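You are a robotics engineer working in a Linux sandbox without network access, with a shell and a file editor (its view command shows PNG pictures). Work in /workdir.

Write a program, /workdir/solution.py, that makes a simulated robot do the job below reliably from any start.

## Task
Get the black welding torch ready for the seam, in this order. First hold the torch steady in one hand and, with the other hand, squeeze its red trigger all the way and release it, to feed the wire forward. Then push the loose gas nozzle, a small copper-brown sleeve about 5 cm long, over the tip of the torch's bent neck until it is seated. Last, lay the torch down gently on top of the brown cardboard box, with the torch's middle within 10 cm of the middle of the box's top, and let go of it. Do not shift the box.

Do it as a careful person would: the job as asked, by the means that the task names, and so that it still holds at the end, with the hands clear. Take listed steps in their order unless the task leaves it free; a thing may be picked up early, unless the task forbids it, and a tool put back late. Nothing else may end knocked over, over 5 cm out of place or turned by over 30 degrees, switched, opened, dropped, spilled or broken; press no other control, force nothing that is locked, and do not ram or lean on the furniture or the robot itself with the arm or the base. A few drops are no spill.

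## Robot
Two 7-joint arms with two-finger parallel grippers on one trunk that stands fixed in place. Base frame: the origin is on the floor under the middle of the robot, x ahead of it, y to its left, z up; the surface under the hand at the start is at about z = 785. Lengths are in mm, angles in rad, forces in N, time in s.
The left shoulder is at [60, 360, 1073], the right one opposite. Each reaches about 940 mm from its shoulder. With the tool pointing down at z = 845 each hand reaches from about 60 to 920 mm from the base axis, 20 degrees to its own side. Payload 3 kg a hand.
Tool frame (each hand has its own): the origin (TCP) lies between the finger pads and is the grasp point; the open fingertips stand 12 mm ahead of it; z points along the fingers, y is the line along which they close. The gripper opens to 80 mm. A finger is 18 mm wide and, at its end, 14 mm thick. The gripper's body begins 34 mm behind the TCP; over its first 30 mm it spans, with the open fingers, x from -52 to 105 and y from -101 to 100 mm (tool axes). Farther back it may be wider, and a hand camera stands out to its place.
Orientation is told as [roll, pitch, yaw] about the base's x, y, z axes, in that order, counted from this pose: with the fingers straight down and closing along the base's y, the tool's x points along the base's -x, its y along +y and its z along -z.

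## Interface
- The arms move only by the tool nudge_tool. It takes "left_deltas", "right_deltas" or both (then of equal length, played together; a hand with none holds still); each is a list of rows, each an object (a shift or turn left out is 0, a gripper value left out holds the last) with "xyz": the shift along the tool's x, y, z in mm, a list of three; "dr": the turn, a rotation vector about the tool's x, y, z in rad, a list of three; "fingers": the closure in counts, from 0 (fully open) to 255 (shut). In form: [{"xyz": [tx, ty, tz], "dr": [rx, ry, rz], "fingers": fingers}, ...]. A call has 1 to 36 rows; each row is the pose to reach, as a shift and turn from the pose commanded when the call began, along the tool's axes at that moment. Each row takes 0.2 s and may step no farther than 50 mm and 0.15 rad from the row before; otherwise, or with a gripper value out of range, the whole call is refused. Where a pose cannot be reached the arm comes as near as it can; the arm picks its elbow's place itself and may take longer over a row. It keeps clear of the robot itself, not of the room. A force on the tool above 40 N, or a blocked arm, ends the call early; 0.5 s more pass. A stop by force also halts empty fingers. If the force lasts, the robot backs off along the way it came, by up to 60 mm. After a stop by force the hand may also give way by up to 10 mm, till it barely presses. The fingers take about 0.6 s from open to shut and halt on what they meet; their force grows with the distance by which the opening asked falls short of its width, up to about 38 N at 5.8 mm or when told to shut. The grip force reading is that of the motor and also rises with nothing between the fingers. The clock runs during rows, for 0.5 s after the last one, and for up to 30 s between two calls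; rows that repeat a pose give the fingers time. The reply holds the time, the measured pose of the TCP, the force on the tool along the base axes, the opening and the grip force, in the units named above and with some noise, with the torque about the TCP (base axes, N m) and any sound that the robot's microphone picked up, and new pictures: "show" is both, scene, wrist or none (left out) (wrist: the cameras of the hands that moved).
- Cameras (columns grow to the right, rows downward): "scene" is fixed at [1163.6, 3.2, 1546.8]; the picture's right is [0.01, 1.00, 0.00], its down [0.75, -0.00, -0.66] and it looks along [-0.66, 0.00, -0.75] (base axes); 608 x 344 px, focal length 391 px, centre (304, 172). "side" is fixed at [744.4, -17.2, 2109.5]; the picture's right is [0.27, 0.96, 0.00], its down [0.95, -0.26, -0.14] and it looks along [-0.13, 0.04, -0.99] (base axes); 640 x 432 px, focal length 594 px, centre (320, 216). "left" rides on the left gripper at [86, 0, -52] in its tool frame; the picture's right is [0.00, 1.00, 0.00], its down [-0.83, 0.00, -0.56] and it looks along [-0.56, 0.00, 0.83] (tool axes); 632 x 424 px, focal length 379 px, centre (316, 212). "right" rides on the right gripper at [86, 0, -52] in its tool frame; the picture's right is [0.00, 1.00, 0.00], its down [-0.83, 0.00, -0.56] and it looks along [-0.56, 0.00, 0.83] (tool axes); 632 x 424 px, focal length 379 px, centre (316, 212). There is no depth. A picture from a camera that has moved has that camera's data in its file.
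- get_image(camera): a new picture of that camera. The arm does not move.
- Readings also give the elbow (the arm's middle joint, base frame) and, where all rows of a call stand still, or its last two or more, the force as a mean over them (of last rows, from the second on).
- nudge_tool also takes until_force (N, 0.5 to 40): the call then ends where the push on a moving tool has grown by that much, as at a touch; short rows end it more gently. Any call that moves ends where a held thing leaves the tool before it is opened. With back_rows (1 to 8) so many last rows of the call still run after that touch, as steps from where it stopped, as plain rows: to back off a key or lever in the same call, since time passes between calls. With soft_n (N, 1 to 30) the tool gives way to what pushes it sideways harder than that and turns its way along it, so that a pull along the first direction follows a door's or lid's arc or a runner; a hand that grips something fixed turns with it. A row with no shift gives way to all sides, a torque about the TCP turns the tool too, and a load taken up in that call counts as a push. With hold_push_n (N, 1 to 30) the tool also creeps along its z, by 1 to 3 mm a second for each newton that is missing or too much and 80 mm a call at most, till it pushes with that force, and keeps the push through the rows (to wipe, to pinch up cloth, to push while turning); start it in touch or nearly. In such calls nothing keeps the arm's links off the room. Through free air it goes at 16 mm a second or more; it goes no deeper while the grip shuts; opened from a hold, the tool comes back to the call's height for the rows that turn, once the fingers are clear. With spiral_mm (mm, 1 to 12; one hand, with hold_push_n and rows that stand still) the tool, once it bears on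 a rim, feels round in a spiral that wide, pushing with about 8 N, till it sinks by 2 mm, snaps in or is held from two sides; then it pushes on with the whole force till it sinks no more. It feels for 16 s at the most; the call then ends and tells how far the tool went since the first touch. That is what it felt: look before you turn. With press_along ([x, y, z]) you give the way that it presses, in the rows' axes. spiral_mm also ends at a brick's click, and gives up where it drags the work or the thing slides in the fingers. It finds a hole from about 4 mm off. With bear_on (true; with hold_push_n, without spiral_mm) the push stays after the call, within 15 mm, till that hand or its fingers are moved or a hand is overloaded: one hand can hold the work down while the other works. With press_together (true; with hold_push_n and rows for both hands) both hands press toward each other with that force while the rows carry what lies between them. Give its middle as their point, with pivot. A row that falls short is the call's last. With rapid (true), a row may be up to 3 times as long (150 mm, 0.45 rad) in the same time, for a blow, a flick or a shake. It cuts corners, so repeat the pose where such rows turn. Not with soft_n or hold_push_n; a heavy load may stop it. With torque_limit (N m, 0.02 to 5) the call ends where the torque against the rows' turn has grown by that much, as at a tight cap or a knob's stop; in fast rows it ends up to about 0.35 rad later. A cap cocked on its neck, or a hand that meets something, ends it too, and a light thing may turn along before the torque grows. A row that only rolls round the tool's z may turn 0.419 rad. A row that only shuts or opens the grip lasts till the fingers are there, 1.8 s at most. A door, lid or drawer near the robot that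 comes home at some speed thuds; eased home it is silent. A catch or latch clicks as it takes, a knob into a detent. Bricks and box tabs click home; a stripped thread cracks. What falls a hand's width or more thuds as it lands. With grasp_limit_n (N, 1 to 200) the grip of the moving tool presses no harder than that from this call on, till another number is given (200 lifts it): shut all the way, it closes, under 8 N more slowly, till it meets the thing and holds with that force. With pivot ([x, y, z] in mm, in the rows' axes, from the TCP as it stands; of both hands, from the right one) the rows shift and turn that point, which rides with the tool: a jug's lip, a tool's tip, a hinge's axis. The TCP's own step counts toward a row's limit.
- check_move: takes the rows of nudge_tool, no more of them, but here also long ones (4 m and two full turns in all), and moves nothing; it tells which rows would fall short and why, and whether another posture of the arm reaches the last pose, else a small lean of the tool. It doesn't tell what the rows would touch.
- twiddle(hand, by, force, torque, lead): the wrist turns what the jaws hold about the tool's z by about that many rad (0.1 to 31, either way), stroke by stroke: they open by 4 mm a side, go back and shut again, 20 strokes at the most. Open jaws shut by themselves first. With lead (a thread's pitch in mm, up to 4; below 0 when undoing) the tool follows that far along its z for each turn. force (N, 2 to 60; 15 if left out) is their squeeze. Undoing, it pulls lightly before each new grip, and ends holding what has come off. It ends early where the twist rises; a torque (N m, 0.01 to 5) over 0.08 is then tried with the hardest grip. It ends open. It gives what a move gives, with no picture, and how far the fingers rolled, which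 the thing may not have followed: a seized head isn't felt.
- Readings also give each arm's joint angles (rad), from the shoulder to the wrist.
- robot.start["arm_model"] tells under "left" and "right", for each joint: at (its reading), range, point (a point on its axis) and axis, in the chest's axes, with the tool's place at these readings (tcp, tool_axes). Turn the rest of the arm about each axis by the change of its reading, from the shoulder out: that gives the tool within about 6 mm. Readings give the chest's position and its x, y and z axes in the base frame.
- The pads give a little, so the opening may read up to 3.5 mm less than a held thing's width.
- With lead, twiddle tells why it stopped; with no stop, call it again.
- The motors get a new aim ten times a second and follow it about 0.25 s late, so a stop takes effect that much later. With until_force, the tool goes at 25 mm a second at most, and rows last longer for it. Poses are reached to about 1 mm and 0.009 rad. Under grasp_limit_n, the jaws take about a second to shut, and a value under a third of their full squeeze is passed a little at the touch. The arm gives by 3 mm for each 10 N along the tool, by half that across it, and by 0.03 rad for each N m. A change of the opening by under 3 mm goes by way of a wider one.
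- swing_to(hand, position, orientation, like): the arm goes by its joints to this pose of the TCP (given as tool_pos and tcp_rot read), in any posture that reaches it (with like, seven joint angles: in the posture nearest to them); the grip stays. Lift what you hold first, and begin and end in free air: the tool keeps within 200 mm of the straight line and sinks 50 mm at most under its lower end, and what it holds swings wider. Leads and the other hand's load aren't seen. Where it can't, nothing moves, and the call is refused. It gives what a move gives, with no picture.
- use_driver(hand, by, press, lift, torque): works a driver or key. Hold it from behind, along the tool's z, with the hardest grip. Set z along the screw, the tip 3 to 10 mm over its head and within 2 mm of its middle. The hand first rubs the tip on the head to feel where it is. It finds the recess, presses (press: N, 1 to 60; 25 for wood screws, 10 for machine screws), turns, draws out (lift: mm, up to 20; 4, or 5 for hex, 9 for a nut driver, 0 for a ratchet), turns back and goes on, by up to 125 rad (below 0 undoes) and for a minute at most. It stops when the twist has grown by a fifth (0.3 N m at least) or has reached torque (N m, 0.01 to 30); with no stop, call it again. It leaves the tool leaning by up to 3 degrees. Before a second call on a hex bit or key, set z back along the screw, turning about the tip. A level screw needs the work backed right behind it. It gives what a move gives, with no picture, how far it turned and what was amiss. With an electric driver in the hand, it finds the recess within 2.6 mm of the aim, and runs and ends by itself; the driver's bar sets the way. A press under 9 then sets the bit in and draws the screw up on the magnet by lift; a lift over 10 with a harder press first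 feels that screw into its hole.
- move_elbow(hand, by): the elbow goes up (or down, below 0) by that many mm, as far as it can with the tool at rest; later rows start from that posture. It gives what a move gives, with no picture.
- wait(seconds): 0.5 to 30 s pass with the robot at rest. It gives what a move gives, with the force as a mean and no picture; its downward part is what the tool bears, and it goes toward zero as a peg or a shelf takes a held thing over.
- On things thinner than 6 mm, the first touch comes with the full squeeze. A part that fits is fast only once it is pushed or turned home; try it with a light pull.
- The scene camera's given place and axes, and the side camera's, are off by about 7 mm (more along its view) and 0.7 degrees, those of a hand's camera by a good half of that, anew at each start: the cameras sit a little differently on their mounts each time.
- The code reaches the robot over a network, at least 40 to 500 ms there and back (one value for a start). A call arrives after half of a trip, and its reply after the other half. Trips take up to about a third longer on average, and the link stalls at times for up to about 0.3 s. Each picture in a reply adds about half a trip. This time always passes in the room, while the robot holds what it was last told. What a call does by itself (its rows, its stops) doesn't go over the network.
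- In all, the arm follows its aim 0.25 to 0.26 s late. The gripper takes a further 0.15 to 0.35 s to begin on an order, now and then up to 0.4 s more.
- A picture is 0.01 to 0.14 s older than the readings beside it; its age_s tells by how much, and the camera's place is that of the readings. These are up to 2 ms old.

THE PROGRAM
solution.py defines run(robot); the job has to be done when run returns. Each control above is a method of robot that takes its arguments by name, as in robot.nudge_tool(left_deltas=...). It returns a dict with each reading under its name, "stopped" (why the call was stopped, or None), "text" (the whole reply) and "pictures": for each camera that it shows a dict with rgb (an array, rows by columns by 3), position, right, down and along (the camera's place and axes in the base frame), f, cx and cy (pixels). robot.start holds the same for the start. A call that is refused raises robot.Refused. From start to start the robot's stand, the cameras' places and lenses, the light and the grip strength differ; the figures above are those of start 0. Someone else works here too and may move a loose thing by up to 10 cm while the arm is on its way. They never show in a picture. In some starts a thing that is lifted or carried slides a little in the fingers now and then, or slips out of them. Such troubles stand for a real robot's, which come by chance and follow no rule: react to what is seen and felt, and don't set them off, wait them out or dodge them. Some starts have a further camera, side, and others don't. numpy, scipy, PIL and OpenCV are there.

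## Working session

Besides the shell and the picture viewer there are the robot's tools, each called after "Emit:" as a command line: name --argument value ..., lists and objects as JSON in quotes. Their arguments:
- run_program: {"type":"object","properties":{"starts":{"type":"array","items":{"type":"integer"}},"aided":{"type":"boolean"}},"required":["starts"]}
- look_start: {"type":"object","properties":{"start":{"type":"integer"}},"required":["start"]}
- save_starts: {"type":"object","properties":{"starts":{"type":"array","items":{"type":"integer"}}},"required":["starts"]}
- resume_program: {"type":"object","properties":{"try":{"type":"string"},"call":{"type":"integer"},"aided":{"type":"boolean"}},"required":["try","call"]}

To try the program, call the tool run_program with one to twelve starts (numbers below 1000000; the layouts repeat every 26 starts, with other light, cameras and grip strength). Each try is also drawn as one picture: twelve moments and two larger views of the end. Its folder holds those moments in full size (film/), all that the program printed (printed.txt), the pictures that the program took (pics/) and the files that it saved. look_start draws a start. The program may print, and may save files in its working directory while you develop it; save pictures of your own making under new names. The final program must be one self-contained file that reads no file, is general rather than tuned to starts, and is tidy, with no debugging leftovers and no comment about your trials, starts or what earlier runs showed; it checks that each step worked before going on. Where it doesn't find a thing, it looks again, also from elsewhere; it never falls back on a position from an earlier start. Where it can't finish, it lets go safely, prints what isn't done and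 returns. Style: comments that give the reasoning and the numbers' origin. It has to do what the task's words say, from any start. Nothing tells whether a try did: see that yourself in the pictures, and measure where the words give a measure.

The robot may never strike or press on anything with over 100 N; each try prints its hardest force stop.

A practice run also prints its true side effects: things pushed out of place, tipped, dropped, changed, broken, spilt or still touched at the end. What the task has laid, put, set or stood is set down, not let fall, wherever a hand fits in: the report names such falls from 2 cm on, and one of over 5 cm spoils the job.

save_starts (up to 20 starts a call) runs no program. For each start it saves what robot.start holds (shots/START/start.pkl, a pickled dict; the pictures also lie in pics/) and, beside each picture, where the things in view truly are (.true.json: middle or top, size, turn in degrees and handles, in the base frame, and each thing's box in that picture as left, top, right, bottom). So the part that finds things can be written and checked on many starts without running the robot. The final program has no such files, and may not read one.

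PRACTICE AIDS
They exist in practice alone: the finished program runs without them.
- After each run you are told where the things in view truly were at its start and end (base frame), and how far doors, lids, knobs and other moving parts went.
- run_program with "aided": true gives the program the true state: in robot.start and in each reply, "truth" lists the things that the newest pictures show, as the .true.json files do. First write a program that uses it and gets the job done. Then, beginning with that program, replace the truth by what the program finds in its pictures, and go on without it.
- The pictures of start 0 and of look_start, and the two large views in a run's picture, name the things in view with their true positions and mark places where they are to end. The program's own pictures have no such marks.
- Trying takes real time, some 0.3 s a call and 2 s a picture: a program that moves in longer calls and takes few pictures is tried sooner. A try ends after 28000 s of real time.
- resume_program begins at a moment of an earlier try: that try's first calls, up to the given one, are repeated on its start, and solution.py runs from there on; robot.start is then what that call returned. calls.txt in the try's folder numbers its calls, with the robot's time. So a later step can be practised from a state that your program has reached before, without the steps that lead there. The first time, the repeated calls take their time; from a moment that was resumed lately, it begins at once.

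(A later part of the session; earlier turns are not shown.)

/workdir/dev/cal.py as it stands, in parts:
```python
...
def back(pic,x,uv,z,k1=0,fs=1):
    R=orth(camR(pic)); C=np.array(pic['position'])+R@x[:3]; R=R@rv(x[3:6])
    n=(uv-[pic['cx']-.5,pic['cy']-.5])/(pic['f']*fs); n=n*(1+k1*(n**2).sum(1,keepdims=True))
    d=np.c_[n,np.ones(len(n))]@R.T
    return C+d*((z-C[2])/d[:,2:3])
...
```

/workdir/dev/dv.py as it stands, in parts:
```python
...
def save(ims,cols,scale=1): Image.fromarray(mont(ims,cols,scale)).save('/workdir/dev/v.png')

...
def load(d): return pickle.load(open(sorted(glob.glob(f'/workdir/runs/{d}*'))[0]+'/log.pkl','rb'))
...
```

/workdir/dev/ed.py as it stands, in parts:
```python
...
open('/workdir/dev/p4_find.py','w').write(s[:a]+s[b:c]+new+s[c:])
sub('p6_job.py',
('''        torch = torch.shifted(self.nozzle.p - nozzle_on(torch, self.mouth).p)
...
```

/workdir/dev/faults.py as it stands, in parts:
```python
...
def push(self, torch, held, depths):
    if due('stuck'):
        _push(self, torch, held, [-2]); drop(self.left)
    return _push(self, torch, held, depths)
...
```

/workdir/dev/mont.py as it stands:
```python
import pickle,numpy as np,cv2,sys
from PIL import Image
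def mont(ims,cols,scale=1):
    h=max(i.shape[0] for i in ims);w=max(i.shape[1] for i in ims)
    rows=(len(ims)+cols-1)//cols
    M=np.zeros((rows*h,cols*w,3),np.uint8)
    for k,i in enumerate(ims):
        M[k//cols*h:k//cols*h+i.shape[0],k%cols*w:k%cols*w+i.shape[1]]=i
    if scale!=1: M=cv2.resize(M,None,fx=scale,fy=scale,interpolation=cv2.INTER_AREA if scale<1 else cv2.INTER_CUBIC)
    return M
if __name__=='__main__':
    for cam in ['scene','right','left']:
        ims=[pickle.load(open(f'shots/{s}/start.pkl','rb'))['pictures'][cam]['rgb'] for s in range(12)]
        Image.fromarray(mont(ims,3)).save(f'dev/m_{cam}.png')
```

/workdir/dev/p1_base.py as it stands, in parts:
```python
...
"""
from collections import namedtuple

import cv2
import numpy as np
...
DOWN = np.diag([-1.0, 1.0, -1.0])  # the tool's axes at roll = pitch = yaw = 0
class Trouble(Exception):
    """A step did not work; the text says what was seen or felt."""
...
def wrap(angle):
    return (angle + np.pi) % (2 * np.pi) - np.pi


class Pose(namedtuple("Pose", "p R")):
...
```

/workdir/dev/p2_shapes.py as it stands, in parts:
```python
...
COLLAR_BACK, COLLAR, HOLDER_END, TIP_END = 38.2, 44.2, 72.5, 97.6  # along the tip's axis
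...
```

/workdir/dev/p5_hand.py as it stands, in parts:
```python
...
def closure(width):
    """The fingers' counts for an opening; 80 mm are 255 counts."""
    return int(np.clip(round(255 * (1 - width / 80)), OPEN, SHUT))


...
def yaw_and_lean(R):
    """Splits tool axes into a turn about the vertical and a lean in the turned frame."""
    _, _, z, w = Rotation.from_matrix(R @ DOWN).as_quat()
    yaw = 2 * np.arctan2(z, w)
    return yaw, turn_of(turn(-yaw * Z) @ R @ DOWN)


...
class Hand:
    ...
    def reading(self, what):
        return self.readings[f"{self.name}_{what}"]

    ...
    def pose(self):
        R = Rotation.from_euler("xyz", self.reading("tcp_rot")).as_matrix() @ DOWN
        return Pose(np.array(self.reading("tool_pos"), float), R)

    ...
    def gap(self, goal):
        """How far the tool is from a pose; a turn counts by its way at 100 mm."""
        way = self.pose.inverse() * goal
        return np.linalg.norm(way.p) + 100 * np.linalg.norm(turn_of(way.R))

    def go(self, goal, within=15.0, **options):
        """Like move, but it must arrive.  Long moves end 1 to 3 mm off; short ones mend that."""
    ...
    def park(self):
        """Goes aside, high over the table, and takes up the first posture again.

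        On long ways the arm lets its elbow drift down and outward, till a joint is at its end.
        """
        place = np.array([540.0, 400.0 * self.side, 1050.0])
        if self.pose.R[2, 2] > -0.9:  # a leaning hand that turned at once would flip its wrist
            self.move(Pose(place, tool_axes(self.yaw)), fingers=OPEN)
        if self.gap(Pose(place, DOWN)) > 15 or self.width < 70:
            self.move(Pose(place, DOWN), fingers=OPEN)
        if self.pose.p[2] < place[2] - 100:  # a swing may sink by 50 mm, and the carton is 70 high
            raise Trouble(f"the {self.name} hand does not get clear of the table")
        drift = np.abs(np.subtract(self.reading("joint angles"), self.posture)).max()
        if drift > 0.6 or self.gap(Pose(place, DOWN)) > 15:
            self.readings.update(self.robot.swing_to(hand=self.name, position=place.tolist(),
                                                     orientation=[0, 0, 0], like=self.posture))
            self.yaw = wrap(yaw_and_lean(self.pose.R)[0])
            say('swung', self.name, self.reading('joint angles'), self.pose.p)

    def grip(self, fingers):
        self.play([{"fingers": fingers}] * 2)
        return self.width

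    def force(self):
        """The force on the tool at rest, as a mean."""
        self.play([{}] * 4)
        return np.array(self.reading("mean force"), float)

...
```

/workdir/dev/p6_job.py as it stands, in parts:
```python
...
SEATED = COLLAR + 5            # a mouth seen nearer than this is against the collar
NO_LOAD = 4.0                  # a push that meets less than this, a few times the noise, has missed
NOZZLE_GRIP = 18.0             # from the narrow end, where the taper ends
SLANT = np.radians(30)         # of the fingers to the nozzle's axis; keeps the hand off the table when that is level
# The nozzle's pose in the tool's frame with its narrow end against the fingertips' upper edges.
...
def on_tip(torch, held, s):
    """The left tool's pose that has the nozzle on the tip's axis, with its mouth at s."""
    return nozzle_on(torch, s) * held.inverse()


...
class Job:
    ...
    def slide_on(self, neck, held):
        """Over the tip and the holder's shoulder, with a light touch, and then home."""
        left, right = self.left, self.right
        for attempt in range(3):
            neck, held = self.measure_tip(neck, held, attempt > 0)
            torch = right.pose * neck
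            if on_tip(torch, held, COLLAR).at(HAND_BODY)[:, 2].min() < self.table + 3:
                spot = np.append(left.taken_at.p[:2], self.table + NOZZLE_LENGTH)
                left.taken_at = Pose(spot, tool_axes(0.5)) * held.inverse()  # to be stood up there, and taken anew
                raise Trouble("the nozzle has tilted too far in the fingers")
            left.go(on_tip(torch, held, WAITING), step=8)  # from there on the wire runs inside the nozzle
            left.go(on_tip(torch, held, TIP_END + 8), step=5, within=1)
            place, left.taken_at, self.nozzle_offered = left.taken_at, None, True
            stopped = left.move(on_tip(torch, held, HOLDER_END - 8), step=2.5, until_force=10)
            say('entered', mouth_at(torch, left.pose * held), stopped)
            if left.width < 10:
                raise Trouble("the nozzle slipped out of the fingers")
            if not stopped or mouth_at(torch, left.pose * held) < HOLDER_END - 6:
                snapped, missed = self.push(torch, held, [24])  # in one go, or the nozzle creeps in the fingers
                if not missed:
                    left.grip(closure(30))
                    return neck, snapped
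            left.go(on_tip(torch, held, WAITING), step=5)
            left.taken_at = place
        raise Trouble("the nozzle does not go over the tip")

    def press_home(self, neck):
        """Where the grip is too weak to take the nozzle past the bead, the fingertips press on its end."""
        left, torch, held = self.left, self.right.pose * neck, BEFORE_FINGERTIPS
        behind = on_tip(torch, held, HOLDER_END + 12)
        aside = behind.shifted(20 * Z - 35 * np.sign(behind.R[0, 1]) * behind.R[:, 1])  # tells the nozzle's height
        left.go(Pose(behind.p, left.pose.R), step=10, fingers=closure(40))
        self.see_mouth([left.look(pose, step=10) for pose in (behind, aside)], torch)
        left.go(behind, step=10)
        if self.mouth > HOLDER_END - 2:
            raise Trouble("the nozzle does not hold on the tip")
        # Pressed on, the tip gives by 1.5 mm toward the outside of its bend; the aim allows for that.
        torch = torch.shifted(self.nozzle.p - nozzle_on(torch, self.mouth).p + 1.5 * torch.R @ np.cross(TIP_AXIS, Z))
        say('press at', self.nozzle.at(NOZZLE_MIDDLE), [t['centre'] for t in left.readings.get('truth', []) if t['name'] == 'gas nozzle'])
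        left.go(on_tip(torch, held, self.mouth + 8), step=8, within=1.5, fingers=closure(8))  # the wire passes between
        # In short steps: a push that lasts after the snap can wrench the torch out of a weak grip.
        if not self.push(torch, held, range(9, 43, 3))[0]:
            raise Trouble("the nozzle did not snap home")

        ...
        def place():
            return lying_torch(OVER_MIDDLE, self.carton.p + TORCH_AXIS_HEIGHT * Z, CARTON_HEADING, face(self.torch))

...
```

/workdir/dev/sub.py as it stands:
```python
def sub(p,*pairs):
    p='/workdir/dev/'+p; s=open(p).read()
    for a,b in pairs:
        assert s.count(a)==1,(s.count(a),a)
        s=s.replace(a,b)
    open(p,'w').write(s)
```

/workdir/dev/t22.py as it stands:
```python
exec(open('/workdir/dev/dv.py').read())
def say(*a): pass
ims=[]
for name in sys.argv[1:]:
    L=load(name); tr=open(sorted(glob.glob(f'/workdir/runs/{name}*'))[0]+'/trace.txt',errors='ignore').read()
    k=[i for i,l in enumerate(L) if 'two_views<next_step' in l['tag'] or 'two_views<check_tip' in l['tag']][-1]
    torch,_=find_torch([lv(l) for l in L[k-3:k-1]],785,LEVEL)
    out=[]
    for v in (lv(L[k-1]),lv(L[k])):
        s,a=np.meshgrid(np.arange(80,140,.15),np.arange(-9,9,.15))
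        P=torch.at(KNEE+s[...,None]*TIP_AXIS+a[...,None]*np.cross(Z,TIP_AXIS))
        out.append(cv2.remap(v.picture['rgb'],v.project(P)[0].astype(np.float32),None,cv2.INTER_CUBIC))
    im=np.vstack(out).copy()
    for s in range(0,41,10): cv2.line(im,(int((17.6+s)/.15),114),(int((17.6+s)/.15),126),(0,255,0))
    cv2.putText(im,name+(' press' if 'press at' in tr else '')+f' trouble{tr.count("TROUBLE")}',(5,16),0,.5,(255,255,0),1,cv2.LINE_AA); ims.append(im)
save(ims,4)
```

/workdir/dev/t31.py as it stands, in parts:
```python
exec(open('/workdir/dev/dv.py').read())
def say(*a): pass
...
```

```bash
cd /workdir && python3 - <<'E'
exec(open('dev/sub.py').read())
sub('p1_base.py',("from collections import namedtuple\n","from collections import namedtuple\nfrom contextlib import suppress\n"))
sub('p5_hand.py',('''        if drift > 0.6 or self.gap(Pose(place, DOWN)) > 15:
            self.readings.update(self.robot.swing_to(hand=self.name, position=place.tolist(),
                                                     orientation=[0, 0, 0], like=self.posture))
            self.yaw = wrap(yaw_and_lean(self.pose.R)[0])
''','''        if drift > 0.6 or self.gap(Pose(place, DOWN)) > 15:
            self.swing(place)

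    def swing(self, place):
        """By the joints, into the first posture.  The search for a way can fail once and succeed next time."""
        for _ in range(3):
            with suppress(self.robot.Refused):
                self.readings.update(self.robot.swing_to(hand=self.name, position=place.tolist(),
                                                         orientation=[0, 0, 0], like=self.posture))
                self.yaw = wrap(yaw_and_lean(self.pose.R)[0])
                return
        if self.gap(Pose(place, DOWN)) > 15:
            raise Trouble(f"the {self.name} hand finds no way aside")
'''))
sub('p6_job.py',('''NO_LOAD = 4.0                  # a push that meets less than this, a few times the noise, has missed
''','''NO_LOAD = 4.0                  # a push that meets less than this, a few times the noise, has missed
FIRM_GRIP = 23.0               # the pads pass on about as much push as they squeeze, and the bead takes 24 N
'''),
('''            place, left.taken_at, self.nozzle_offered = left.taken_at, None, True
''','''            # A firm grip pushes home in one go, before the nozzle can creep in the fingers.  A weak one
            # only sets it on: sliding along the nozzle, the hand would push the wire back.
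            depth = 24 if left.reading("grip_force") > FIRM_GRIP else 5
            place, left.taken_at, self.nozzle_offered = left.taken_at, None, True
'''),
('''self.push(torch, held, [24])  # in one go, or the nozzle creeps in the fingers
''','''self.push(torch, held, [depth])
'''),
('''        left.go(on_tip(torch, held, self.mouth + 8), step=8, within=1.5, fingers=closure(8))  # the wire passes between
''','''        left.go(on_tip(torch, held, HOLDER_END + 6), step=8, within=1.5, fingers=closure(8))  # the wire passes between
'''))
E
grep -n "def press_home" -A22 dev/p6_job.py; python3 dev/mkf.py 2:none 9:none 11:none 12:none 13:none 17:none 20:none 1:grip20 3:carry3,grip21 5:carry3,grip21 10:grip16 7:stuck && dev/mk.sh dev/faults.py
```

```text
638:    def press_home(self, neck):
639-        """Where the grip is too weak to take the nozzle past the bead, the fingertips press on its end."""
640-        left, torch, held = self.left, self.right.pose * neck, BEFORE_FINGERTIPS
641-        behind = on_tip(torch, held, HOLDER_END + 12)
642-        aside = behind.shifted(20 * Z - 35 * np.sign(behind.R[0, 1]) * behind.R[:, 1])  # tells the nozzle's height
643-        left.go(Pose(behind.p, left.pose.R), step=10, fingers=closure(40))
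644-        self.see_mouth([left.look(pose, step=10) for pose in (behind, aside)], torch)
645-        left.go(behind, step=10)
646-        if self.mouth > HOLDER_END - 2:
647-            raise Trouble("the nozzle does not hold on the tip")
648-        # Pressed on, the tip gives by 1.5 mm toward the outside of its bend; the aim allows for that.
649-        torch = torch.shifted(self.nozzle.p - nozzle_on(torch, self.mouth).p + 1.5 * torch.R @ np.cross(TIP_AXIS, Z))
650-        say('press at', self.nozzle.at(NOZZLE_MIDDLE), [t['centre'] for t in left.readings.get('truth', []) if t['name'] == 'gas nozzle'])
651-        left.go(on_tip(torch, held, HOLDER_END + 6), step=8, within=1.5, fingers=closure(8))  # the wire passes between
652-        # In short steps: a push that lasts after the snap can wrench the torch out of a weak grip.
653-        if not self.push(torch, held, range(9, 43, 3))[0]:
654-            raise Trouble("the nozzle did not snap home")
655-
656-    def fit_nozzle(self):
657-        left, right = self.left, self.right
658-        right.park()
659-        stuck = self.mouth < HOLDER_END - 2  # then it holds by itself, and only needs pressing home
660-        held = BEFORE_FINGERTIPS if stuck else self.fetch_nozzle()
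```

Emit:
run_program --starts '[2,9,11,12,13,17,20,1,3,5,10,7]' --aided true

```text
start 2: the program ran to its end; ended at 454 s after 203 calls; force stops 0; side effects: none; picture: runs/043_start2/film.png
truly, at the start (base frame, mm): welding torch middle [531.0, -174.0, 804.0], turned -90.0 degrees; torch trigger middle [551.0, -184.0, 803.0], turned to -0.0 degrees (shut 0.0, open 8.0); wire carton middle [790.0, -110.0, 820.0], turned -90.0 degrees; gas nozzle middle [600.0, 120.0, 811.0], turned -90.0 degrees; butt joint plate middle [764.0, 140.0, 787.0], turned -90.0 degrees; butt joint plate middle [816.0, 140.0, 787.0], turned -90.0 degrees; box section offcut middle [830.0, 342.0, 812.0], turned 0.0 degrees; square tube middle [964.0, 311.0, 865.0], turned 0.0 degrees; square tube middle [967.0, 333.0, 865.0], turned 0.0 degrees; fillet base plate middle [770.0, -300.0, 787.0], turned -90.0 degrees; angle bracket middle [787.0, -300.0, 804.0], turned -90.0 degrees; square tube middle [970.0, 354.0, 865.0], turned 0.0 degrees
truly, at the end (base frame, mm): welding torch middle [737.0, -87.0, 865.0], turned -135.0 degrees; torch trigger middle [744.0, -108.0, 867.0], turned to -0.0 degrees (shut 0.0, open 8.0); wire carton middle [790.0, -110.0, 820.0], turned -90.0 degrees; angle bracket middle [787.0, -300.0, 804.0], turned -90.0 degrees; fillet base plate middle [770.0, -300.0, 787.0], turned -90.0 degrees; box section offcut middle [830.0, 342.0, 812.0], turned 0.0 degrees; torch cable middle [503.0, -690.0, 777.0]; gas nozzle middle [736.0, 81.0, 859.0], turned 45.0 degrees; butt joint plate middle [764.0, 140.0, 787.0], turned -90.0 degrees
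truly, parts that move: torch trigger turns from 0 (shut) to 8 (open) degrees: -0 at the start, -0 to 8 on the way, -0 at the end
The wire is fed, the nozzle is seated and the torch lies on the box.

start 9: the program ran to its end; ended at 653 s after 293 calls; force stops 0; side effects: none; picture: runs/043_start9/film.png
truly, at the start (base frame, mm): welding torch middle [581.0, -124.0, 804.0], turned -90.0 degrees; torch trigger middle [602.0, -134.0, 803.0], turned to -0.0 degrees (shut 0.0, open 8.0); wire carton middle [840.0, -60.0, 820.0], turned -90.0 degrees; gas nozzle middle [650.0, 170.0, 811.0], turned -90.0 degrees; angle bracket middle [837.0, -250.0, 804.0], turned -90.0 degrees; butt joint plate middle [814.0, 190.0, 787.0], turned -90.0 degrees; fillet base plate middle [820.0, -250.0, 787.0], turned -90.0 degrees; butt joint plate middle [866.0, 190.0, 787.0], turned -90.0 degrees
truly, at the end (base frame, mm): welding torch middle [784.0, -41.0, 865.0], turned -134.0 degrees; torch trigger middle [791.0, -62.0, 867.0], turned to -0.0 degrees (shut 0.0, open 8.0); wire carton middle [840.0, -60.0, 820.0], turned -90.0 degrees; torch cable middle [554.0, -640.0, 777.0]; gas nozzle middle [779.0, 127.0, 860.0], turned 47.0 degrees; fillet base plate middle [820.0, -250.0, 787.0], turned -90.0 degrees; angle bracket middle [837.0, -250.0, 804.0], turned -90.0 degrees; box section offcut middle [880.0, 392.0, 812.0], turned 0.0 degrees; butt joint plate middle [814.0, 190.0, 787.0], turned -90.0 degrees
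truly, parts that move: torch trigger turns from 0 (shut) to 8 (open) degrees: -0 at the start, -0 to 8 on the way, -0 at the end; near clamp arm turns from 0 (shut) to 85 (open) degrees: 1.3 at the start, 1.3 to 1.3 on the way, 1.3 at the end
Trying again: stopped in row 15 (left hand): the held thing left the tool; the commanded pose is now the measured one
Trying again: the nozzle did not snap home
The wire is fed, the nozzle is seated and the torch lies on the box.

start 11: the program ran to its end; ended at 453 s after 182 calls; force stops 0; side effects: none; picture: runs/043_start11/film.png
truly, at the start (base frame, mm): welding torch middle [531.0, -124.0, 804.0], turned -90.0 degrees; torch trigger middle [552.0, -134.0, 803.0], turned to -0.0 degrees (shut 0.0, open 8.0); wire carton middle [790.0, -60.0, 820.0], turned -90.0 degrees; gas nozzle middle [600.0, 170.0, 811.0], turned -90.0 degrees; butt joint plate middle [764.0, 190.0, 787.0], turned -90.0 degrees; fillet base plate middle [770.0, -250.0, 787.0], turned -90.0 degrees; angle bracket middle [787.0, -250.0, 804.0], turned -90.0 degrees; butt joint plate middle [816.0, 190.0, 787.0], turned -90.0 degrees; box section offcut middle [830.0, 392.0, 812.0], turned 0.0 degrees
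truly, at the end (base frame, mm): welding torch middle [738.0, -37.0, 865.0], turned -135.0 degrees; torch trigger middle [744.0, -58.0, 867.0], turned to -0.0 degrees (shut 0.0, open 8.0); wire carton middle [790.0, -60.0, 820.0], turned -90.0 degrees; torch cable middle [504.0, -640.0, 777.0]; box section offcut middle [830.0, 392.0, 812.0], turned 0.0 degrees; angle bracket middle [787.0, -250.0, 804.0], turned -90.0 degrees; fillet base plate middle [770.0, -250.0, 787.0], turned -90.0 degrees; gas nozzle middle [735.0, 130.0, 859.0], turned 45.0 degrees; butt joint plate middle [764.0, 190.0, 787.0], turned -90.0 degrees; butt joint plate middle [816.0, 190.0, 787.0], turned -90.0 degrees
truly, parts that move: torch trigger turns from 0 (shut) to 8 (open) degrees: -0 at the start, -0 to 8 on the way, -0 at the end
The wire is fed, the nozzle is seated and the torch lies on the box.

start 12: the program ran to its end; ended at 605 s after 262 calls; force stops 0; side effects: none; picture: runs/043_start12/film.png
truly, at the start (base frame, mm): welding torch middle [532.0, -74.0, 804.0], turned -90.0 degrees; torch trigger middle [552.0, -84.0, 803.0], turned to -0.0 degrees (shut 0.0, open 8.0); wire carton middle [790.0, -10.0, 820.0], turned -90.0 degrees; gas nozzle middle [600.0, 220.0, 811.0], turned -90.0 degrees; angle bracket middle [787.0, -200.0, 804.0], turned -90.0 degrees; fillet base plate middle [770.0, -200.0, 787.0], turned -90.0 degrees; butt joint plate middle [764.0, 240.0, 787.0], turned -90.0 degrees; butt joint plate middle [816.0, 240.0, 787.0], turned -90.0 degrees; box section offcut middle [830.0, 442.0, 812.0], turned 0.0 degrees; near frame rail middle [945.0, -158.0, 869.0], turned -90.0 degrees; square tube middle [964.0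, 411.0, 865.0], turned 0.0 degrees
truly, at the end (base frame, mm): welding torch middle [735.0, 10.0, 865.0], turned -133.0 degrees; torch trigger middle [743.0, -11.0, 867.0], turned to -0.0 degrees (shut 0.0, open 8.0); wire carton middle [790.0, -10.0, 820.0], turned -90.0 degrees; torch cable middle [506.0, -590.0, 777.0]; gas nozzle middle [725.0, 178.0, 860.0], turned -163.0 degrees; box section offcut middle [830.0, 442.0, 812.0], turned 0.0 degrees; butt joint plate middle [764.0, 240.0, 787.0], turned -90.0 degrees; angle bracket middle [787.0, -200.0, 804.0], turned -90.0 degrees; fillet base plate middle [770.0, -200.0, 787.0], turned -90.0 degrees; butt joint plate middle [816.0, 240.0, 787.0], turned -90.0 degrees
truly, parts that move: torch trigger turns from 0 (shut) to 8 (open) degrees: -0 at the start, -0 to 8 on the way, -0 at the end; near clamp arm turns from 0 (shut) to 85 (open) degrees: 1.3 at the start, 1.3 to 1.3 on the way, 1.3 at the end
Trying again: stopped in row 9 (left hand): the held thing left the tool; the commanded pose is now the measured one
Trying again: stopped in row 1 (left hand): the held thing left the tool; the commanded pose is now the measured one
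The wire is fed, the nozzle is seated and the torch lies on the box.

start 13: the program ran to its end; ended at 470 s after 179 calls; force stops 0; side effects: none; picture: runs/043_start13/film.png
truly, at the start (base frame, mm): welding torch middle [582.0, -124.0, 804.0], turned -90.0 degrees; torch trigger middle [602.0, -134.0, 803.0], turned to -0.0 degrees (shut 0.0, open 8.0); wire carton middle [840.0, -60.0, 820.0], turned -90.0 degrees; gas nozzle middle [650.0, 170.0, 811.0], turned -90.0 degrees; butt joint plate middle [814.0, 190.0, 787.0], turned -90.0 degrees; butt joint plate middle [866.0, 190.0, 787.0], turned -90.0 degrees; fillet base plate middle [820.0, -250.0, 787.0], turned -90.0 degrees; angle bracket middle [837.0, -250.0, 804.0], turned -90.0 degrees; box section offcut middle [880.0, 392.0, 812.0], turned 0.0 degrees
truly, at the end (base frame, mm): welding torch middle [785.0, -39.0, 865.0], turned -133.0 degrees; torch trigger middle [792.0, -59.0, 867.0], turned to -0.0 degrees (shut 0.0, open 8.0); wire carton middle [840.0, -60.0, 820.0], turned -90.0 degrees; torch cable middle [555.0, -640.0, 777.0]; gas nozzle middle [779.0, 129.0, 860.0], turned 46.0 degrees; fillet base plate middle [820.0, -250.0, 787.0], turned -90.0 degrees; angle bracket middle [837.0, -250.0, 804.0], turned -90.0 degrees; box section offcut middle [880.0, 392.0, 812.0], turned 0.0 degrees; butt joint plate middle [814.0, 190.0, 787.0], turned -90.0 degrees
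truly, parts that move: torch trigger turns from 0 (shut) to 8 (open) degrees: -0 at the start, -0 to 8 on the way, -0 at the end; near clamp arm turns from 0 (shut) to 85 (open) degrees: 1.3 at the start, 1.3 to 1.3 on the way, 1.3 at the end; near clamp handle turns from 0 (shut) to 60 (open) degrees: -0 at the start, -0 to -0 on the way, -0 at the end
The wire is fed, the nozzle is seated and the torch lies on the box.

start 17: the program ran to its end; ended at 468 s after 203 calls; force stops 0; side effects: none; picture: runs/043_start17/film.png
truly, at the start (base frame, mm): welding torch middle [581.0, -124.0, 804.0], turned -90.0 degrees; torch trigger middle [602.0, -134.0, 803.0], turned to -0.0 degrees (shut 0.0, open 8.0); wire carton middle [840.0, -60.0, 820.0], turned -90.0 degrees; gas nozzle middle [650.0, 170.0, 811.0], turned -90.0 degrees; angle bracket middle [837.0, -250.0, 804.0], turned -90.0 degrees; fillet base plate middle [820.0, -250.0, 787.0], turned -90.0 degrees; butt joint plate middle [814.0, 190.0, 787.0], turned -90.0 degrees; butt joint plate middle [866.0, 190.0, 787.0], turned -90.0 degrees
truly, at the end (base frame, mm): welding torch middle [786.0, -38.0, 865.0], turned -135.0 degrees; torch trigger middle [793.0, -59.0, 867.0], turned to -0.0 degrees (shut 0.0, open 8.0); wire carton middle [840.0, -60.0, 820.0], turned -90.0 degrees; torch cable middle [553.0, -640.0, 776.0]; fillet base plate middle [820.0, -250.0, 787.0], turned -90.0 degrees; angle bracket middle [837.0, -250.0, 804.0], turned -90.0 degrees; gas nozzle middle [783.0, 129.0, 859.0], turned 45.0 degrees; box section offcut middle [880.0, 392.0, 812.0], turned 0.0 degrees; butt joint plate middle [814.0, 190.0, 787.0], turned -90.0 degrees
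truly, parts that move: torch trigger turns from 0 (shut) to 8 (open) degrees: -0 at the start, -0 to 8 on the way, -0 at the end
The wire is fed, the nozzle is seated and the torch lies on the box.

start 20: the program ran to its end; ended at 439 s after 199 calls; force stops 0; side effects: none; picture: runs/043_start20/film.png
truly, at the start (base frame, mm): welding torch middle [532.0, -74.0, 804.0], turned -90.0 degrees; torch trigger middle [552.0, -84.0, 803.0], turned to -0.0 degrees (shut 0.0, open 8.0); wire carton middle [790.0, -10.0, 820.0], turned -90.0 degrees; gas nozzle middle [600.0, 220.0, 811.0], turned -90.0 degrees; butt joint plate middle [764.0, 240.0, 787.0], turned -90.0 degrees; butt joint plate middle [816.0, 240.0, 787.0], turned -90.0 degrees; box section offcut middle [830.0, 442.0, 812.0], turned 0.0 degrees; angle bracket middle [787.0, -200.0, 804.0], turned -90.0 degrees; fillet base plate middle [770.0, -200.0, 787.0], turned -90.0 degrees; square tube middle [964.0, 412.0, 865.0], turned 0.0 degrees; square tube middle [967.0, 433.0, 865.0], turned 0.0 degrees; square tube middle [970.0, 454.0, 865.0], turned 0.0 degrees
truly, at the end (base frame, mm): welding torch middle [738.0, 13.0, 865.0], turned -135.0 degrees; torch trigger middle [744.0, -8.0, 867.0], turned to -0.0 degrees (shut 0.0, open 8.0); wire carton middle [790.0, -10.0, 820.0], turned -90.0 degrees; torch cable middle [504.0, -589.0, 777.0]; gas nozzle middle [735.0, 181.0, 859.0], turned 53.0 degrees; box section offcut middle [830.0, 442.0, 812.0], turned 0.0 degrees; butt joint plate middle [764.0, 240.0, 787.0], turned -90.0 degrees; angle bracket middle [787.0, -200.0, 804.0], turned -90.0 degrees; fillet base plate middle [770.0, -200.0, 787.0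], turned -90.0 degrees; butt joint plate middle [816.0, 240.0, 787.0], turned -90.0 degrees
truly, parts that move: torch trigger turns from 0 (shut) to 8 (open) degrees: -0 at the start, -0 to 8 on the way, -0 at the end
The wire is fed, the nozzle is seated and the torch lies on the box.

start 1: the program ran to its end; ended at 470 s after 194 calls; force stops 0; side effects: none; picture: runs/043_start1/film.png
truly, at the start (base frame, mm): welding torch middle [581.0, -124.0, 804.0], turned -90.0 degrees; torch trigger middle [602.0, -134.0, 803.0], turned to -0.0 degrees (shut 0.0, open 8.0); wire carton middle [840.0, -60.0, 820.0], turned -90.0 degrees; gas nozzle middle [650.0, 170.0, 811.0], turned -90.0 degrees; angle bracket middle [837.0, -250.0, 804.0], turned -90.0 degrees; fillet base plate middle [820.0, -250.0, 787.0], turned -90.0 degrees; butt joint plate middle [814.0, 190.0, 787.0], turned -90.0 degrees; butt joint plate middle [866.0, 190.0, 787.0], turned -90.0 degrees; near frame rail middle [995.0, -208.0, 869.0], turned -90.0 degrees
truly, at the end (base frame, mm): welding torch middle [788.0, -39.0, 865.0], turned -134.0 degrees; torch trigger middle [795.0, -60.0, 867.0], turned to -0.0 degrees (shut 0.0, open 8.0); wire carton middle [840.0, -60.0, 820.0], turned -90.0 degrees; torch cable middle [555.0, -640.0, 776.0]; gas nozzle middle [782.0, 129.0, 859.0], turned 47.0 degrees; fillet base plate middle [820.0, -250.0, 787.0], turned -90.0 degrees; box section offcut middle [880.0, 392.0, 812.0], turned 0.0 degrees; angle bracket middle [837.0, -250.0, 804.0], turned -90.0 degrees; butt joint plate middle [814.0, 190.0, 787.0], turned -90.0 degrees
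truly, parts that move: torch trigger turns from 0 (shut) to 8 (open) degrees: -0 at the start, -0 to 8 on the way, -0 at the end; near clamp arm turns from 0 (shut) to 85 (open) degrees: 1.3 at the start, 1.3 to 1.3 on the way, 1.3 at the end; near clamp handle turns from 0 (shut) to 60 (open) degrees: -0 at the start, -0 to -0 on the way, -0 at the end
The wire is fed, the nozzle is seated and the torch lies on the box.

start 3: the program ran to its end; ended at 602 s after 268 calls; force stops 0; side effects: none; picture: runs/043_start3/film.png
truly, at the start (base frame, mm): welding torch middle [532.0, -124.0, 804.0], turned -90.0 degrees; torch trigger middle [552.0, -134.0, 803.0], turned to -0.0 degrees (shut 0.0, open 8.0); wire carton middle [790.0, -60.0, 820.0], turned -90.0 degrees; gas nozzle middle [600.0, 170.0, 811.0], turned -90.0 degrees; angle bracket middle [787.0, -250.0, 804.0], turned -90.0 degrees; fillet base plate middle [770.0, -250.0, 787.0], turned -90.0 degrees; butt joint plate middle [764.0, 190.0, 787.0], turned -90.0 degrees; butt joint plate middle [816.0, 190.0, 787.0], turned -90.0 degrees; box section offcut middle [830.0, 392.0, 812.0], turned 0.0 degrees; near frame rail middle [946.0, -208.0, 869.0], turned -90.0 degrees; torch cable middle [497.0, -662.0, 778.0]; near clamp arm middle [969.0, -481.0, 900.0], turned to 1.3 degrees (shut 0.0, open 85.0); square tube middle [964.0, 362.0, 865.0], turned 0.0 degrees; square tube middle [967.0, 383.0, 865.0], turned 0.0 degrees
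truly, at the end (base frame, mm): welding torch middle [734.0, -39.0, 865.0], turned -134.0 degrees; torch trigger middle [741.0, -59.0, 867.0], turned to -0.0 degrees (shut 0.0, open 8.0); wire carton middle [790.0, -60.0, 820.0], turned -90.0 degrees; torch cable middle [503.0, -640.0, 777.0]; box section offcut middle [830.0, 392.0, 812.0], turned 0.0 degrees; angle bracket middle [787.0, -250.0, 804.0], turned -90.0 degrees; fillet base plate middle [770.0, -250.0, 787.0], turned -90.0 degrees; gas nozzle middle [730.0, 129.0, 860.0], turned 51.0 degrees; butt joint plate middle [764.0, 190.0, 787.0], turned -90.0 degrees; butt joint plate middle [816.0, 190.0, 787.0], turned -90.0 degrees
truly, parts that move: torch trigger turns from 0 (shut) to 8 (open) degrees: -0 at the start, -0 to 8 on the way, -0 at the end; near clamp arm turns from 0 (shut) to 85 (open) degrees: 1.3 at the start, 1.3 to 1.3 on the way, 1.3 at the end; near clamp handle turns from 0 (shut) to 60 (open) degrees: -0 at the start, -0 to -0 on the way, -0 at the end
Trying again: induced slip
Trying again: stopped in row 9 (left hand): the held thing left the tool; the commanded pose is now the measured one
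The wire is fed, the nozzle is seated and the torch lies on the box.

start 5: the program ran to its end; ended at 564 s after 236 calls; force stops 0; side effects: none; picture: runs/043_start5/film.png
truly, at the start (base frame, mm): welding torch middle [582.0, -124.0, 804.0], turned -90.0 degrees; torch trigger middle [602.0, -134.0, 803.0], turned to -0.0 degrees (shut 0.0, open 8.0); wire carton middle [840.0, -60.0, 820.0], turned -90.0 degrees; gas nozzle middle [650.0, 170.0, 811.0], turned -90.0 degrees; fillet base plate middle [820.0, -250.0, 787.0], turned -90.0 degrees; angle bracket middle [837.0, -250.0, 804.0], turned -90.0 degrees; torch cable middle [547.0, -662.0, 778.0]
truly, at the end (base frame, mm): welding torch middle [785.0, -40.0, 865.0], turned -134.0 degrees; torch trigger middle [792.0, -60.0, 867.0], turned to -0.0 degrees (shut 0.0, open 8.0); wire carton middle [840.0, -60.0, 820.0], turned -90.0 degrees; torch cable middle [555.0, -640.0, 777.0]; gas nozzle middle [778.0, 128.0, 859.0], turned 45.0 degrees; fillet base plate middle [820.0, -250.0, 787.0], turned -90.0 degrees; box section offcut middle [880.0, 392.0, 812.0], turned 0.0 degrees; angle bracket middle [837.0, -250.0, 804.0], turned -90.0 degrees; butt joint plate middle [814.0, 190.0, 787.0], turned -90.0 degrees
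truly, parts that move: torch trigger turns from 0 (shut) to 8 (open) degrees: -0 at the start, -0 to 8 on the way, -0 at the end
Trying again: induced slip
The wire is fed, the nozzle is seated and the torch lies on the box.

start 10: the program ran to its end; ended at 429 s after 199 calls; force stops 0; side effects: none; picture: runs/043_start10/film.png
truly, at the start (base frame, mm): welding torch middle [531.0, -174.0, 804.0], turned -90.0 degrees; torch trigger middle [551.0, -184.0, 803.0], turned to -0.0 degrees (shut 0.0, open 8.0); wire carton middle [790.0, -110.0, 820.0], turned -90.0 degrees; gas nozzle middle [600.0, 120.0, 811.0], turned -90.0 degrees; angle bracket middle [787.0, -300.0, 804.0], turned -90.0 degrees; fillet base plate middle [770.0, -300.0, 787.0], turned -90.0 degrees; butt joint plate middle [764.0, 140.0, 787.0], turned -90.0 degrees; butt joint plate middle [816.0, 140.0, 787.0], turned -90.0 degrees; box section offcut middle [830.0, 342.0, 812.0], turned 0.0 degrees; near frame rail middle [945.0, -258.0, 869.0], turned -90.0 degrees
truly, at the end (base frame, mm): welding torch middle [733.0, -87.0, 865.0], turned -134.0 degrees; torch trigger middle [740.0, -108.0, 867.0], turned to -0.0 degrees (shut 0.0, open 8.0); wire carton middle [790.0, -110.0, 820.0], turned -90.0 degrees; angle bracket middle [787.0, -300.0, 804.0], turned -90.0 degrees; fillet base plate middle [770.0, -300.0, 787.0], turned -90.0 degrees; box section offcut middle [830.0, 342.0, 812.0], turned 0.0 degrees; torch cable middle [504.0, -690.0, 776.0]; gas nozzle middle [727.0, 80.0, 859.0], turned 47.0 degrees; butt joint plate middle [764.0, 140.0, 787.0], turned -90.0 degrees
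truly, parts that move: torch trigger turns from 0 (shut) to 8 (open) degrees: -0 at the start, -0 to 8 on the way, -0 at the end; near clamp handle turns from 0 (shut) to 60 (open) degrees: -0 at the start, -0 to -0 on the way, -0 at the end
The wire is fed, the nozzle is seated and the torch lies on the box.

start 7: the program ran to its end; ended at 577 s after 259 calls; force stops 0; side effects: none; picture: runs/043_start7/film.png
truly, at the start (base frame, mm): welding torch middle [531.0, -124.0, 804.0], turned -90.0 degrees; torch trigger middle [552.0, -134.0, 803.0], turned to -0.0 degrees (shut 0.0, open 8.0); wire carton middle [790.0, -60.0, 820.0], turned -90.0 degrees; gas nozzle middle [600.0, 170.0, 811.0], turned -90.0 degrees; butt joint plate middle [764.0, 190.0, 787.0], turned -90.0 degrees; angle bracket middle [787.0, -250.0, 804.0], turned -90.0 degrees; fillet base plate middle [770.0, -250.0, 787.0], turned -90.0 degrees; butt joint plate middle [816.0, 190.0, 787.0], turned -90.0 degrees; box section offcut middle [830.0, 392.0, 812.0], turned 0.0 degrees; near frame rail middle [945.0, -208.0, 869.0], turned -90.0 degrees
truly, at the end (base frame, mm): welding torch middle [734.0, -40.0, 865.0], turned -133.0 degrees; torch trigger middle [742.0, -61.0, 867.0], turned to -0.0 degrees (shut 0.0, open 8.0); wire carton middle [790.0, -60.0, 820.0], turned -90.0 degrees; torch cable middle [506.0, -640.0, 777.0]; box section offcut middle [830.0, 392.0, 812.0], turned 0.0 degrees; angle bracket middle [787.0, -250.0, 804.0], turned -90.0 degrees; fillet base plate middle [770.0, -250.0, 787.0], turned -90.0 degrees; gas nozzle middle [724.0, 127.0, 861.0], turned 57.0 degrees; butt joint plate middle [764.0, 190.0, 787.0],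 turned -90.0 degrees; butt joint plate middle [816.0, 190.0, 787.0], turned -90.0 degrees
truly, parts that move: torch trigger turns from 0 (shut) to 8 (open) degrees: -0 at the start, -0 to 8 on the way, -0 at the end; near clamp arm turns from 0 (shut) to 85 (open) degrees: 1.3 at the start, 1.3 to 1.3 on the way, 1.3 at the end; near clamp handle turns from 0 (shut) to 60 (open) degrees: -0 at the start, -0 to -0 on the way, -0 at the end
Trying again: stopped in row 23 (left hand): the held thing left the tool; the commanded pose is now the measured one
Trying again: induced slip
The wire is fed, the nozzle is seated and the torch lies on the box.
```

```bash
cd /workdir; cp dev/final_v3.py solution.py; python3 dev/t22.py $(ls runs | grep ^043); for d in runs/043*; do echo "== $d"; grep -h "# push\|# on tip\|TROUBLE\|# entered\|# wire [0-9]" $d/trace.txt | cut -c3-70 | tr '\n' ';' | sed 's/# //g' | cut -c1-900; echo; done
```

```text
== runs/043_start1
wire 1.26;entered 67.35 None;push 5 17.74 43.93 ;on tip 61.39 61.6 score 5.99 1.0;push 9 17.77 43.01 ;push 12 17.87 39.8 ;push 15 17.92 37.8  snap;on tip 45.41 46.06 score 7.24 0.99;

== runs/043_start10
wire 0.41;entered 66.89 None;push 5 9.25 41.09 ;on tip 55.81 55.43 score 5.82 0.68;push 9 20.57 44.76 ;push 12 23.18 42.36 ;push 15 24.14 39.65 ;push 18 17.83 34.11 ;push 21 17.93 30.51 ;push 24 17.83 28.45  snap;on tip 44.67 45.26 score 6.8 0.97;

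== runs/043_start11
wire 0.66;entered 66.56 None;push 24 20.81 26.09  snap;on tip 45.61 46.06 score 6.99 0.85;

== runs/043_start12
TROUBLE stopped in row 9 (left hand): the held thing left the tool;TROUBLE stopped in row 1 (left hand): the held thing left the tool;wire 0.27;entered 66.12 None;push 5 16.25 44.36 ;on tip 55.61 55.84 score 5.66 0.82;push 9 19.36 44.14 ;push 12 22.34 41.06 ;push 15 19.13 37.4 ;push 18 18.87 34.65 ;push 21 18.82 32.34 ;push 24 19.27 29.29  snap;on tip 45.77 45.92 score 6.67 0.89;

== runs/043_start13
wire 0.39;entered 65.65 None;push 24 19.91 27.55  snap;on tip 45.25 45.67 score 6.59 0.81;

== runs/043_start17
wire 0.41;entered 65.64 None;push 5 20.78 46.47 ;on tip 56.82 57.14 score 5.73 0.81;push 9 21.5 44.71 ;push 12 23.23 42.87 ;push 15 18.14 37.28 ;push 18 18.04 34.31 ;push 21 18.78 31.01  snap;on tip 45.26 45.92 score 6.68 0.96;

== runs/043_start2
wire 0.45;entered 65.95 None;push 5 17.57 44.6 ;on tip 55.91 57.84 score 5.96 0.94;push 9 17.91 42.7 ;push 12 17.96 39.6 ;push 15 17.91 36.86 ;push 18 18.52 34.05  snap;on tip 46.21 46.63 score 7.25 0.92;

== runs/043_start20
wire 0.7;entered 66.92 None;push 5 17.6 45.59 ;on tip 57.44 57.02 score 5.23 0.84;push 9 21.26 45.34 ;push 12 17.89 40.37 ;push 15 17.88 37.62 ;push 18 17.79 34.69 ;push 21 19.32 32.16  snap;on tip 44.27 45.01 score 5.82 0.9;

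== runs/043_start3
TROUBLE induced slip;TROUBLE stopped in row 9 (left hand): the held thing left the tool;wire 0.23;entered 66.04 None;push 5 11.73 41.28 ;on tip 56.54 56.06 score 5.44 0.83;push 9 19.37 44.36 ;push 12 21.57 41.42 ;push 15 22.62 40.1 ;push 18 19.78 35.8 ;push 21 19.75 33.17 ;push 24 20.12 29.82 ;push 27 20.38 27.34  snap;on tip 45.13 45.47 score 6.41 0.89;

== runs/043_start5
TROUBLE induced slip;wire 0.31;entered 65.52 None;push 5 18.47 44.81 ;on tip 56.14 56.9 score 6.17 0.84;push 9 20.19 45.38 ;push 12 22.47 42.95 ;push 15 18.62 38.41 ;push 18 18.17 35.58 ;push 21 18.78 31.77  snap;on tip 46.27 46.83 score 7.27 0.68;

== runs/043_start7
TROUBLE stopped in row 23 (left hand): the held thing left the too;wire 0.29;entered 65.36 None;push -2 15.02 51.01 ;TROUBLE induced slip;on tip 62.12 62.76 score 6.58 0.8;on tip 59.27 59.94 score 5.66 0.84;push 9 21.94 44.42 ;push 12 17.84 40.16 ;push 15 17.89 37.14 ;push 18 18.33 33.88 ;push 21 19.39 31.19  snap;on tip 45.38 45.98 score 5.99 0.93;

== runs/043_start9
TROUBLE stopped in row 15 (left hand): the held thing left the too;wire 0.29;entered 65.71 None;push 5 18.63 45.79 ;on tip 56.38 55.81 score 5.95 0.75;push 9 19.67 43.15 ;push 12 4.15 41.63 ;push 15 6.55 39.74 ;push 18 8.5 38.54 ;push 21 11.18 36.92 ;push 24 13.51 34.59 ;push 27 16.05 32.82 ;push 30 18.29 29.76 ;push 33 21.16 28.23 ;push 36 21.85 25.78 ;push 39 22.53 23.4 ;push 42 21.98 19.86 ;TROUBLE the nozzle did not snap home;on tip 51.79 52.39 score 7.03 0.94;on tip 50.8 51.06 score 5.46 0.81;push 9 14.29 42.74 ;push 12 16.78 40.75 ;push 15 17.73 38.41 ;push 18 17.86 35.35 ;push 21 18.81 33.22  snap;on tip 45.06 45.48 score 6.78 0.92;
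```

View /workdir/dev/v.png

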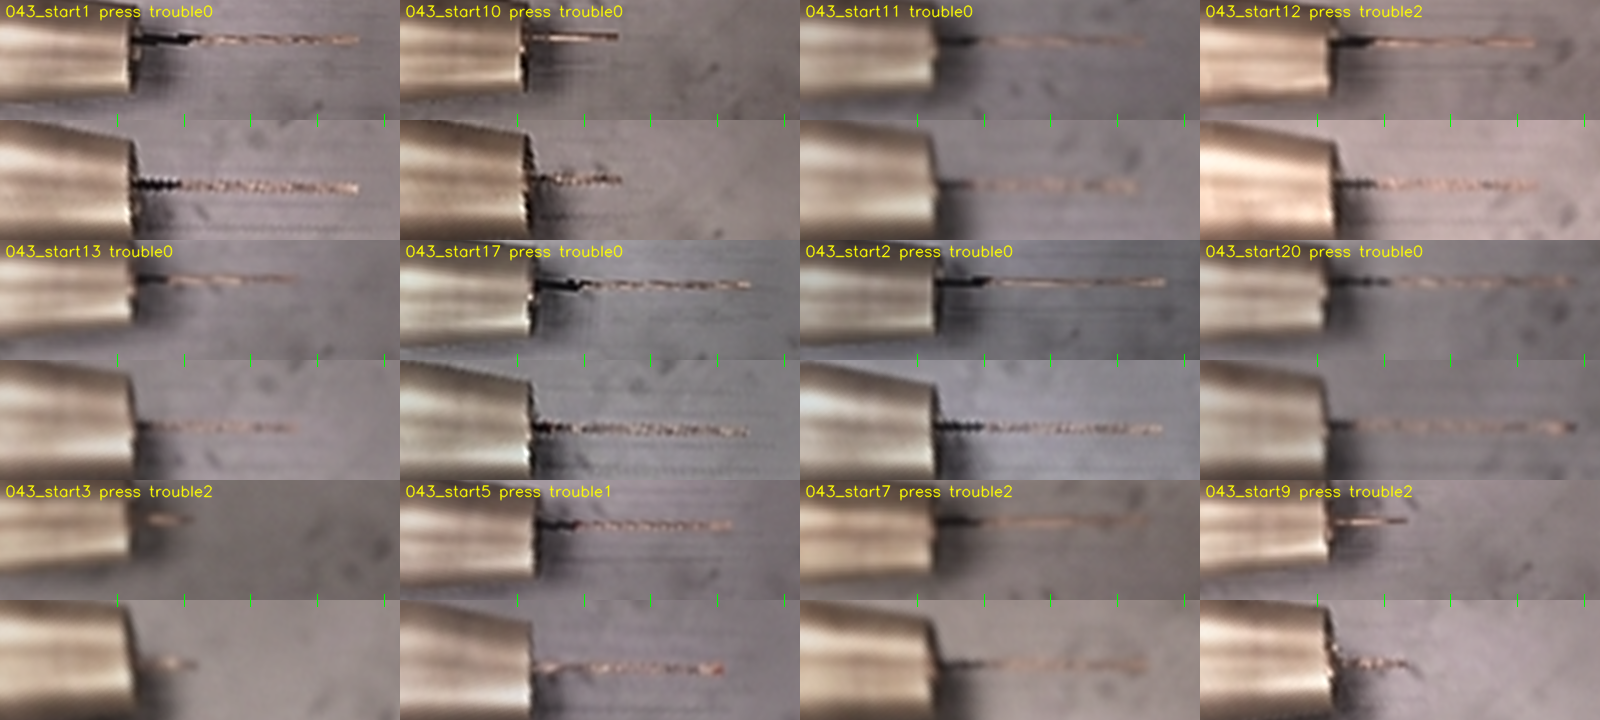

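```bash
cd /workdir && python3 - <<'E'
exec(open('/workdir/dev/dv.py').read())
ims=[]
for n in ('043_start10','043_start3','043_start9'):
    L=load(n); k=[i for i,l in enumerate(L) if 'press_home' in l['tag']][0]
    for l in (L[k-2],L[k-1],L[k],L[k+1]):
        im=l['pic']['rgb'][:,150:550].copy(); cv2.putText(im,n[4:]+' '+l['tag'],(5,16),0,.5,(255,255,0),1,cv2.LINE_AA); ims.append(im)
save(ims,4,1)
E
for s in 10 3 9; do echo == $s; grep -A26 -m1 "# press at" runs/043_start$s/trace.txt | grep -v "n4 " | cut -c1-170; done
```

```text
== 10
  # press at [533.15  37.65 820.48] [[531.0, 41.0, 821.0]]
130 289.7 l press_home<fit_nozzle  n2  [490.2  86.2 815.8] [  0  60 132] F [0.9, 0.1, -0.2] T [-0.01, -0.01, 0.01] w 21.6 0.0    
131 291.3 l press_home<fit_nozzle  n2  [491.4  85.3 816.6] [  0  61 132] F [0.2, -0.2, 0.0] T [0.02, -0.02, 0.0] w 8.1 0.1    
132 292.2 l press_home<fit_nozzle  n2  [489.9  85.9 816.3] [  0  61 132] F [0.8, 0.2, -0.5] T [-0.02, 0.02, 0.0] w 8.1 0.0    
133 296.8 l push<push              n20 [513.9  61.5 814. ] [  0  60 133] F [-12.3, 17.0, -1.7] T [-0.04, -0.02, 0.01] w 8.1 0.0    
  # push 9 20.57 44.76 
  # push 12 23.18 42.36 
  # push 15 24.14 39.65 
  # push 18 17.83 34.11 
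  # push 21 17.93 30.51 
  # push 24 17.83 28.45  snap
145 313.4 l push<push              n6  [518.6  54.6 815.6] [  0  60 133] F [-2.5, 3.4, -0.7] T [0.0, -0.02, 0.0] w 8.1 0.2    
146 314.8 l grip<release           n2  [519.8  55.6 815.7] [  0  60 133] F [-3.0, 4.9, 0.0] T [-0.02, 0.01, -0.05] w 23.8 0.1    
147 316.5 l release<fit_nozzle     n6  [502.7  72.8 831.4] [  0  60 133] F [0.4, 0.4, 0.1] T [-0.02, -0.02, 0.0] w 24.0 0.1    
148 318.3 l release<fit_nozzle     n6  [503.1  73.  931.1] [  0  60 133] F [0.8, 0.1, -0.2] T [0.06, -0.02, 0.03] w 24.0 0.1    
149 321.0 l park<fit_nozzle        n11 [ 539.1  401.  1049.4] [  0   0 133] F [0.1, 0.5, -0.3] T [0.04, -0.03, 0.0] w 79.7 0.0    
== 3
  # press at [562.64  90.24 823.52] [[561.0, 93.0, 824.0]]
197 457.2 l press_home<fit_nozzle  n2  [521.8 139.1 821.5] [  1  61 132] F [0.4, -0.9, -0.4] T [0.02, 0.01, -0.03] w 10.7 0.0    
198 461.8 l push<push              n20 [545.  114.3 820.2] [  1  60 132] F [-11.1, 15.7, -0.8] T [0.01, 0.0, 0.05] w 7.8 1.0    
  # push 9 19.37 44.36 
  # push 12 21.57 41.42 
  # push 15 22.62 40.1 
  # push 18 19.78 35.8 
  # push 21 19.75 33.17 
  # push 24 20.12 29.82 
  # push 27 20.38 27.34  snap
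212 482.2 l push<push              n7  [549.8 107.4 822.4] [  1  60 132] F [-3.4, 5.9, -0.6] T [0.03, -0.01, 0.01] w 7.6 0.6    
213 483.4 l grip<release           n2  [549.7 106.9 822.5] [  1  60 132] F [-4.5, 2.6, -0.9] T [-0.01, 0.02, 0.05] w 23.8 0.1    
214 485.0 l release<fit_nozzle     n5  [534.1 125.5 838.1] [  1  60 132] F [-0.4, -0.2, 0.4] T [0.0, -0.01, 0.01] w 23.6 0.0    
215 486.8 l release<fit_nozzle     n6  [532.3 123.9 937.1] [  1  60 132] F [-0.4, -0.4, 0.6] T [-0.03, 0.01, 0.02] w 23.6 0.0    
== 9
  # press at [595.65  90.68 822.86] [[594.0, 93.0, 822.0]]
158 367.9 l press_home<fit_nozzle  n2  [554.5 140.4 822.2] [ -1  60 130] F [0.0, 0.6, -0.3] T [0.01, 0.03, 0.01] w 8.4 0.0    
159 369.0 l press_home<fit_nozzle  n2  [555.7 140.4 821.1] [  0  61 131] F [-0.7, 0.4, -0.8] T [0.0, -0.03, -0.02] w 8.4 0.1    
160 374.2 l push<push              n20 [579.7 114.2 818.9] [  1  60 131] F [-13.0, 16.1, -0.3] T [-0.01, -0.02, -0.17] w 8.5 21.6    
  # push 9 19.67 43.15 
  # push 12 4.15 41.63 
  # push 15 6.55 39.74 
  # push 18 8.5 38.54 
  # push 21 11.18 36.92 
  # push 24 13.51 34.59 
  # push 27 16.05 32.82 
  # push 30 18.29 29.76 
```

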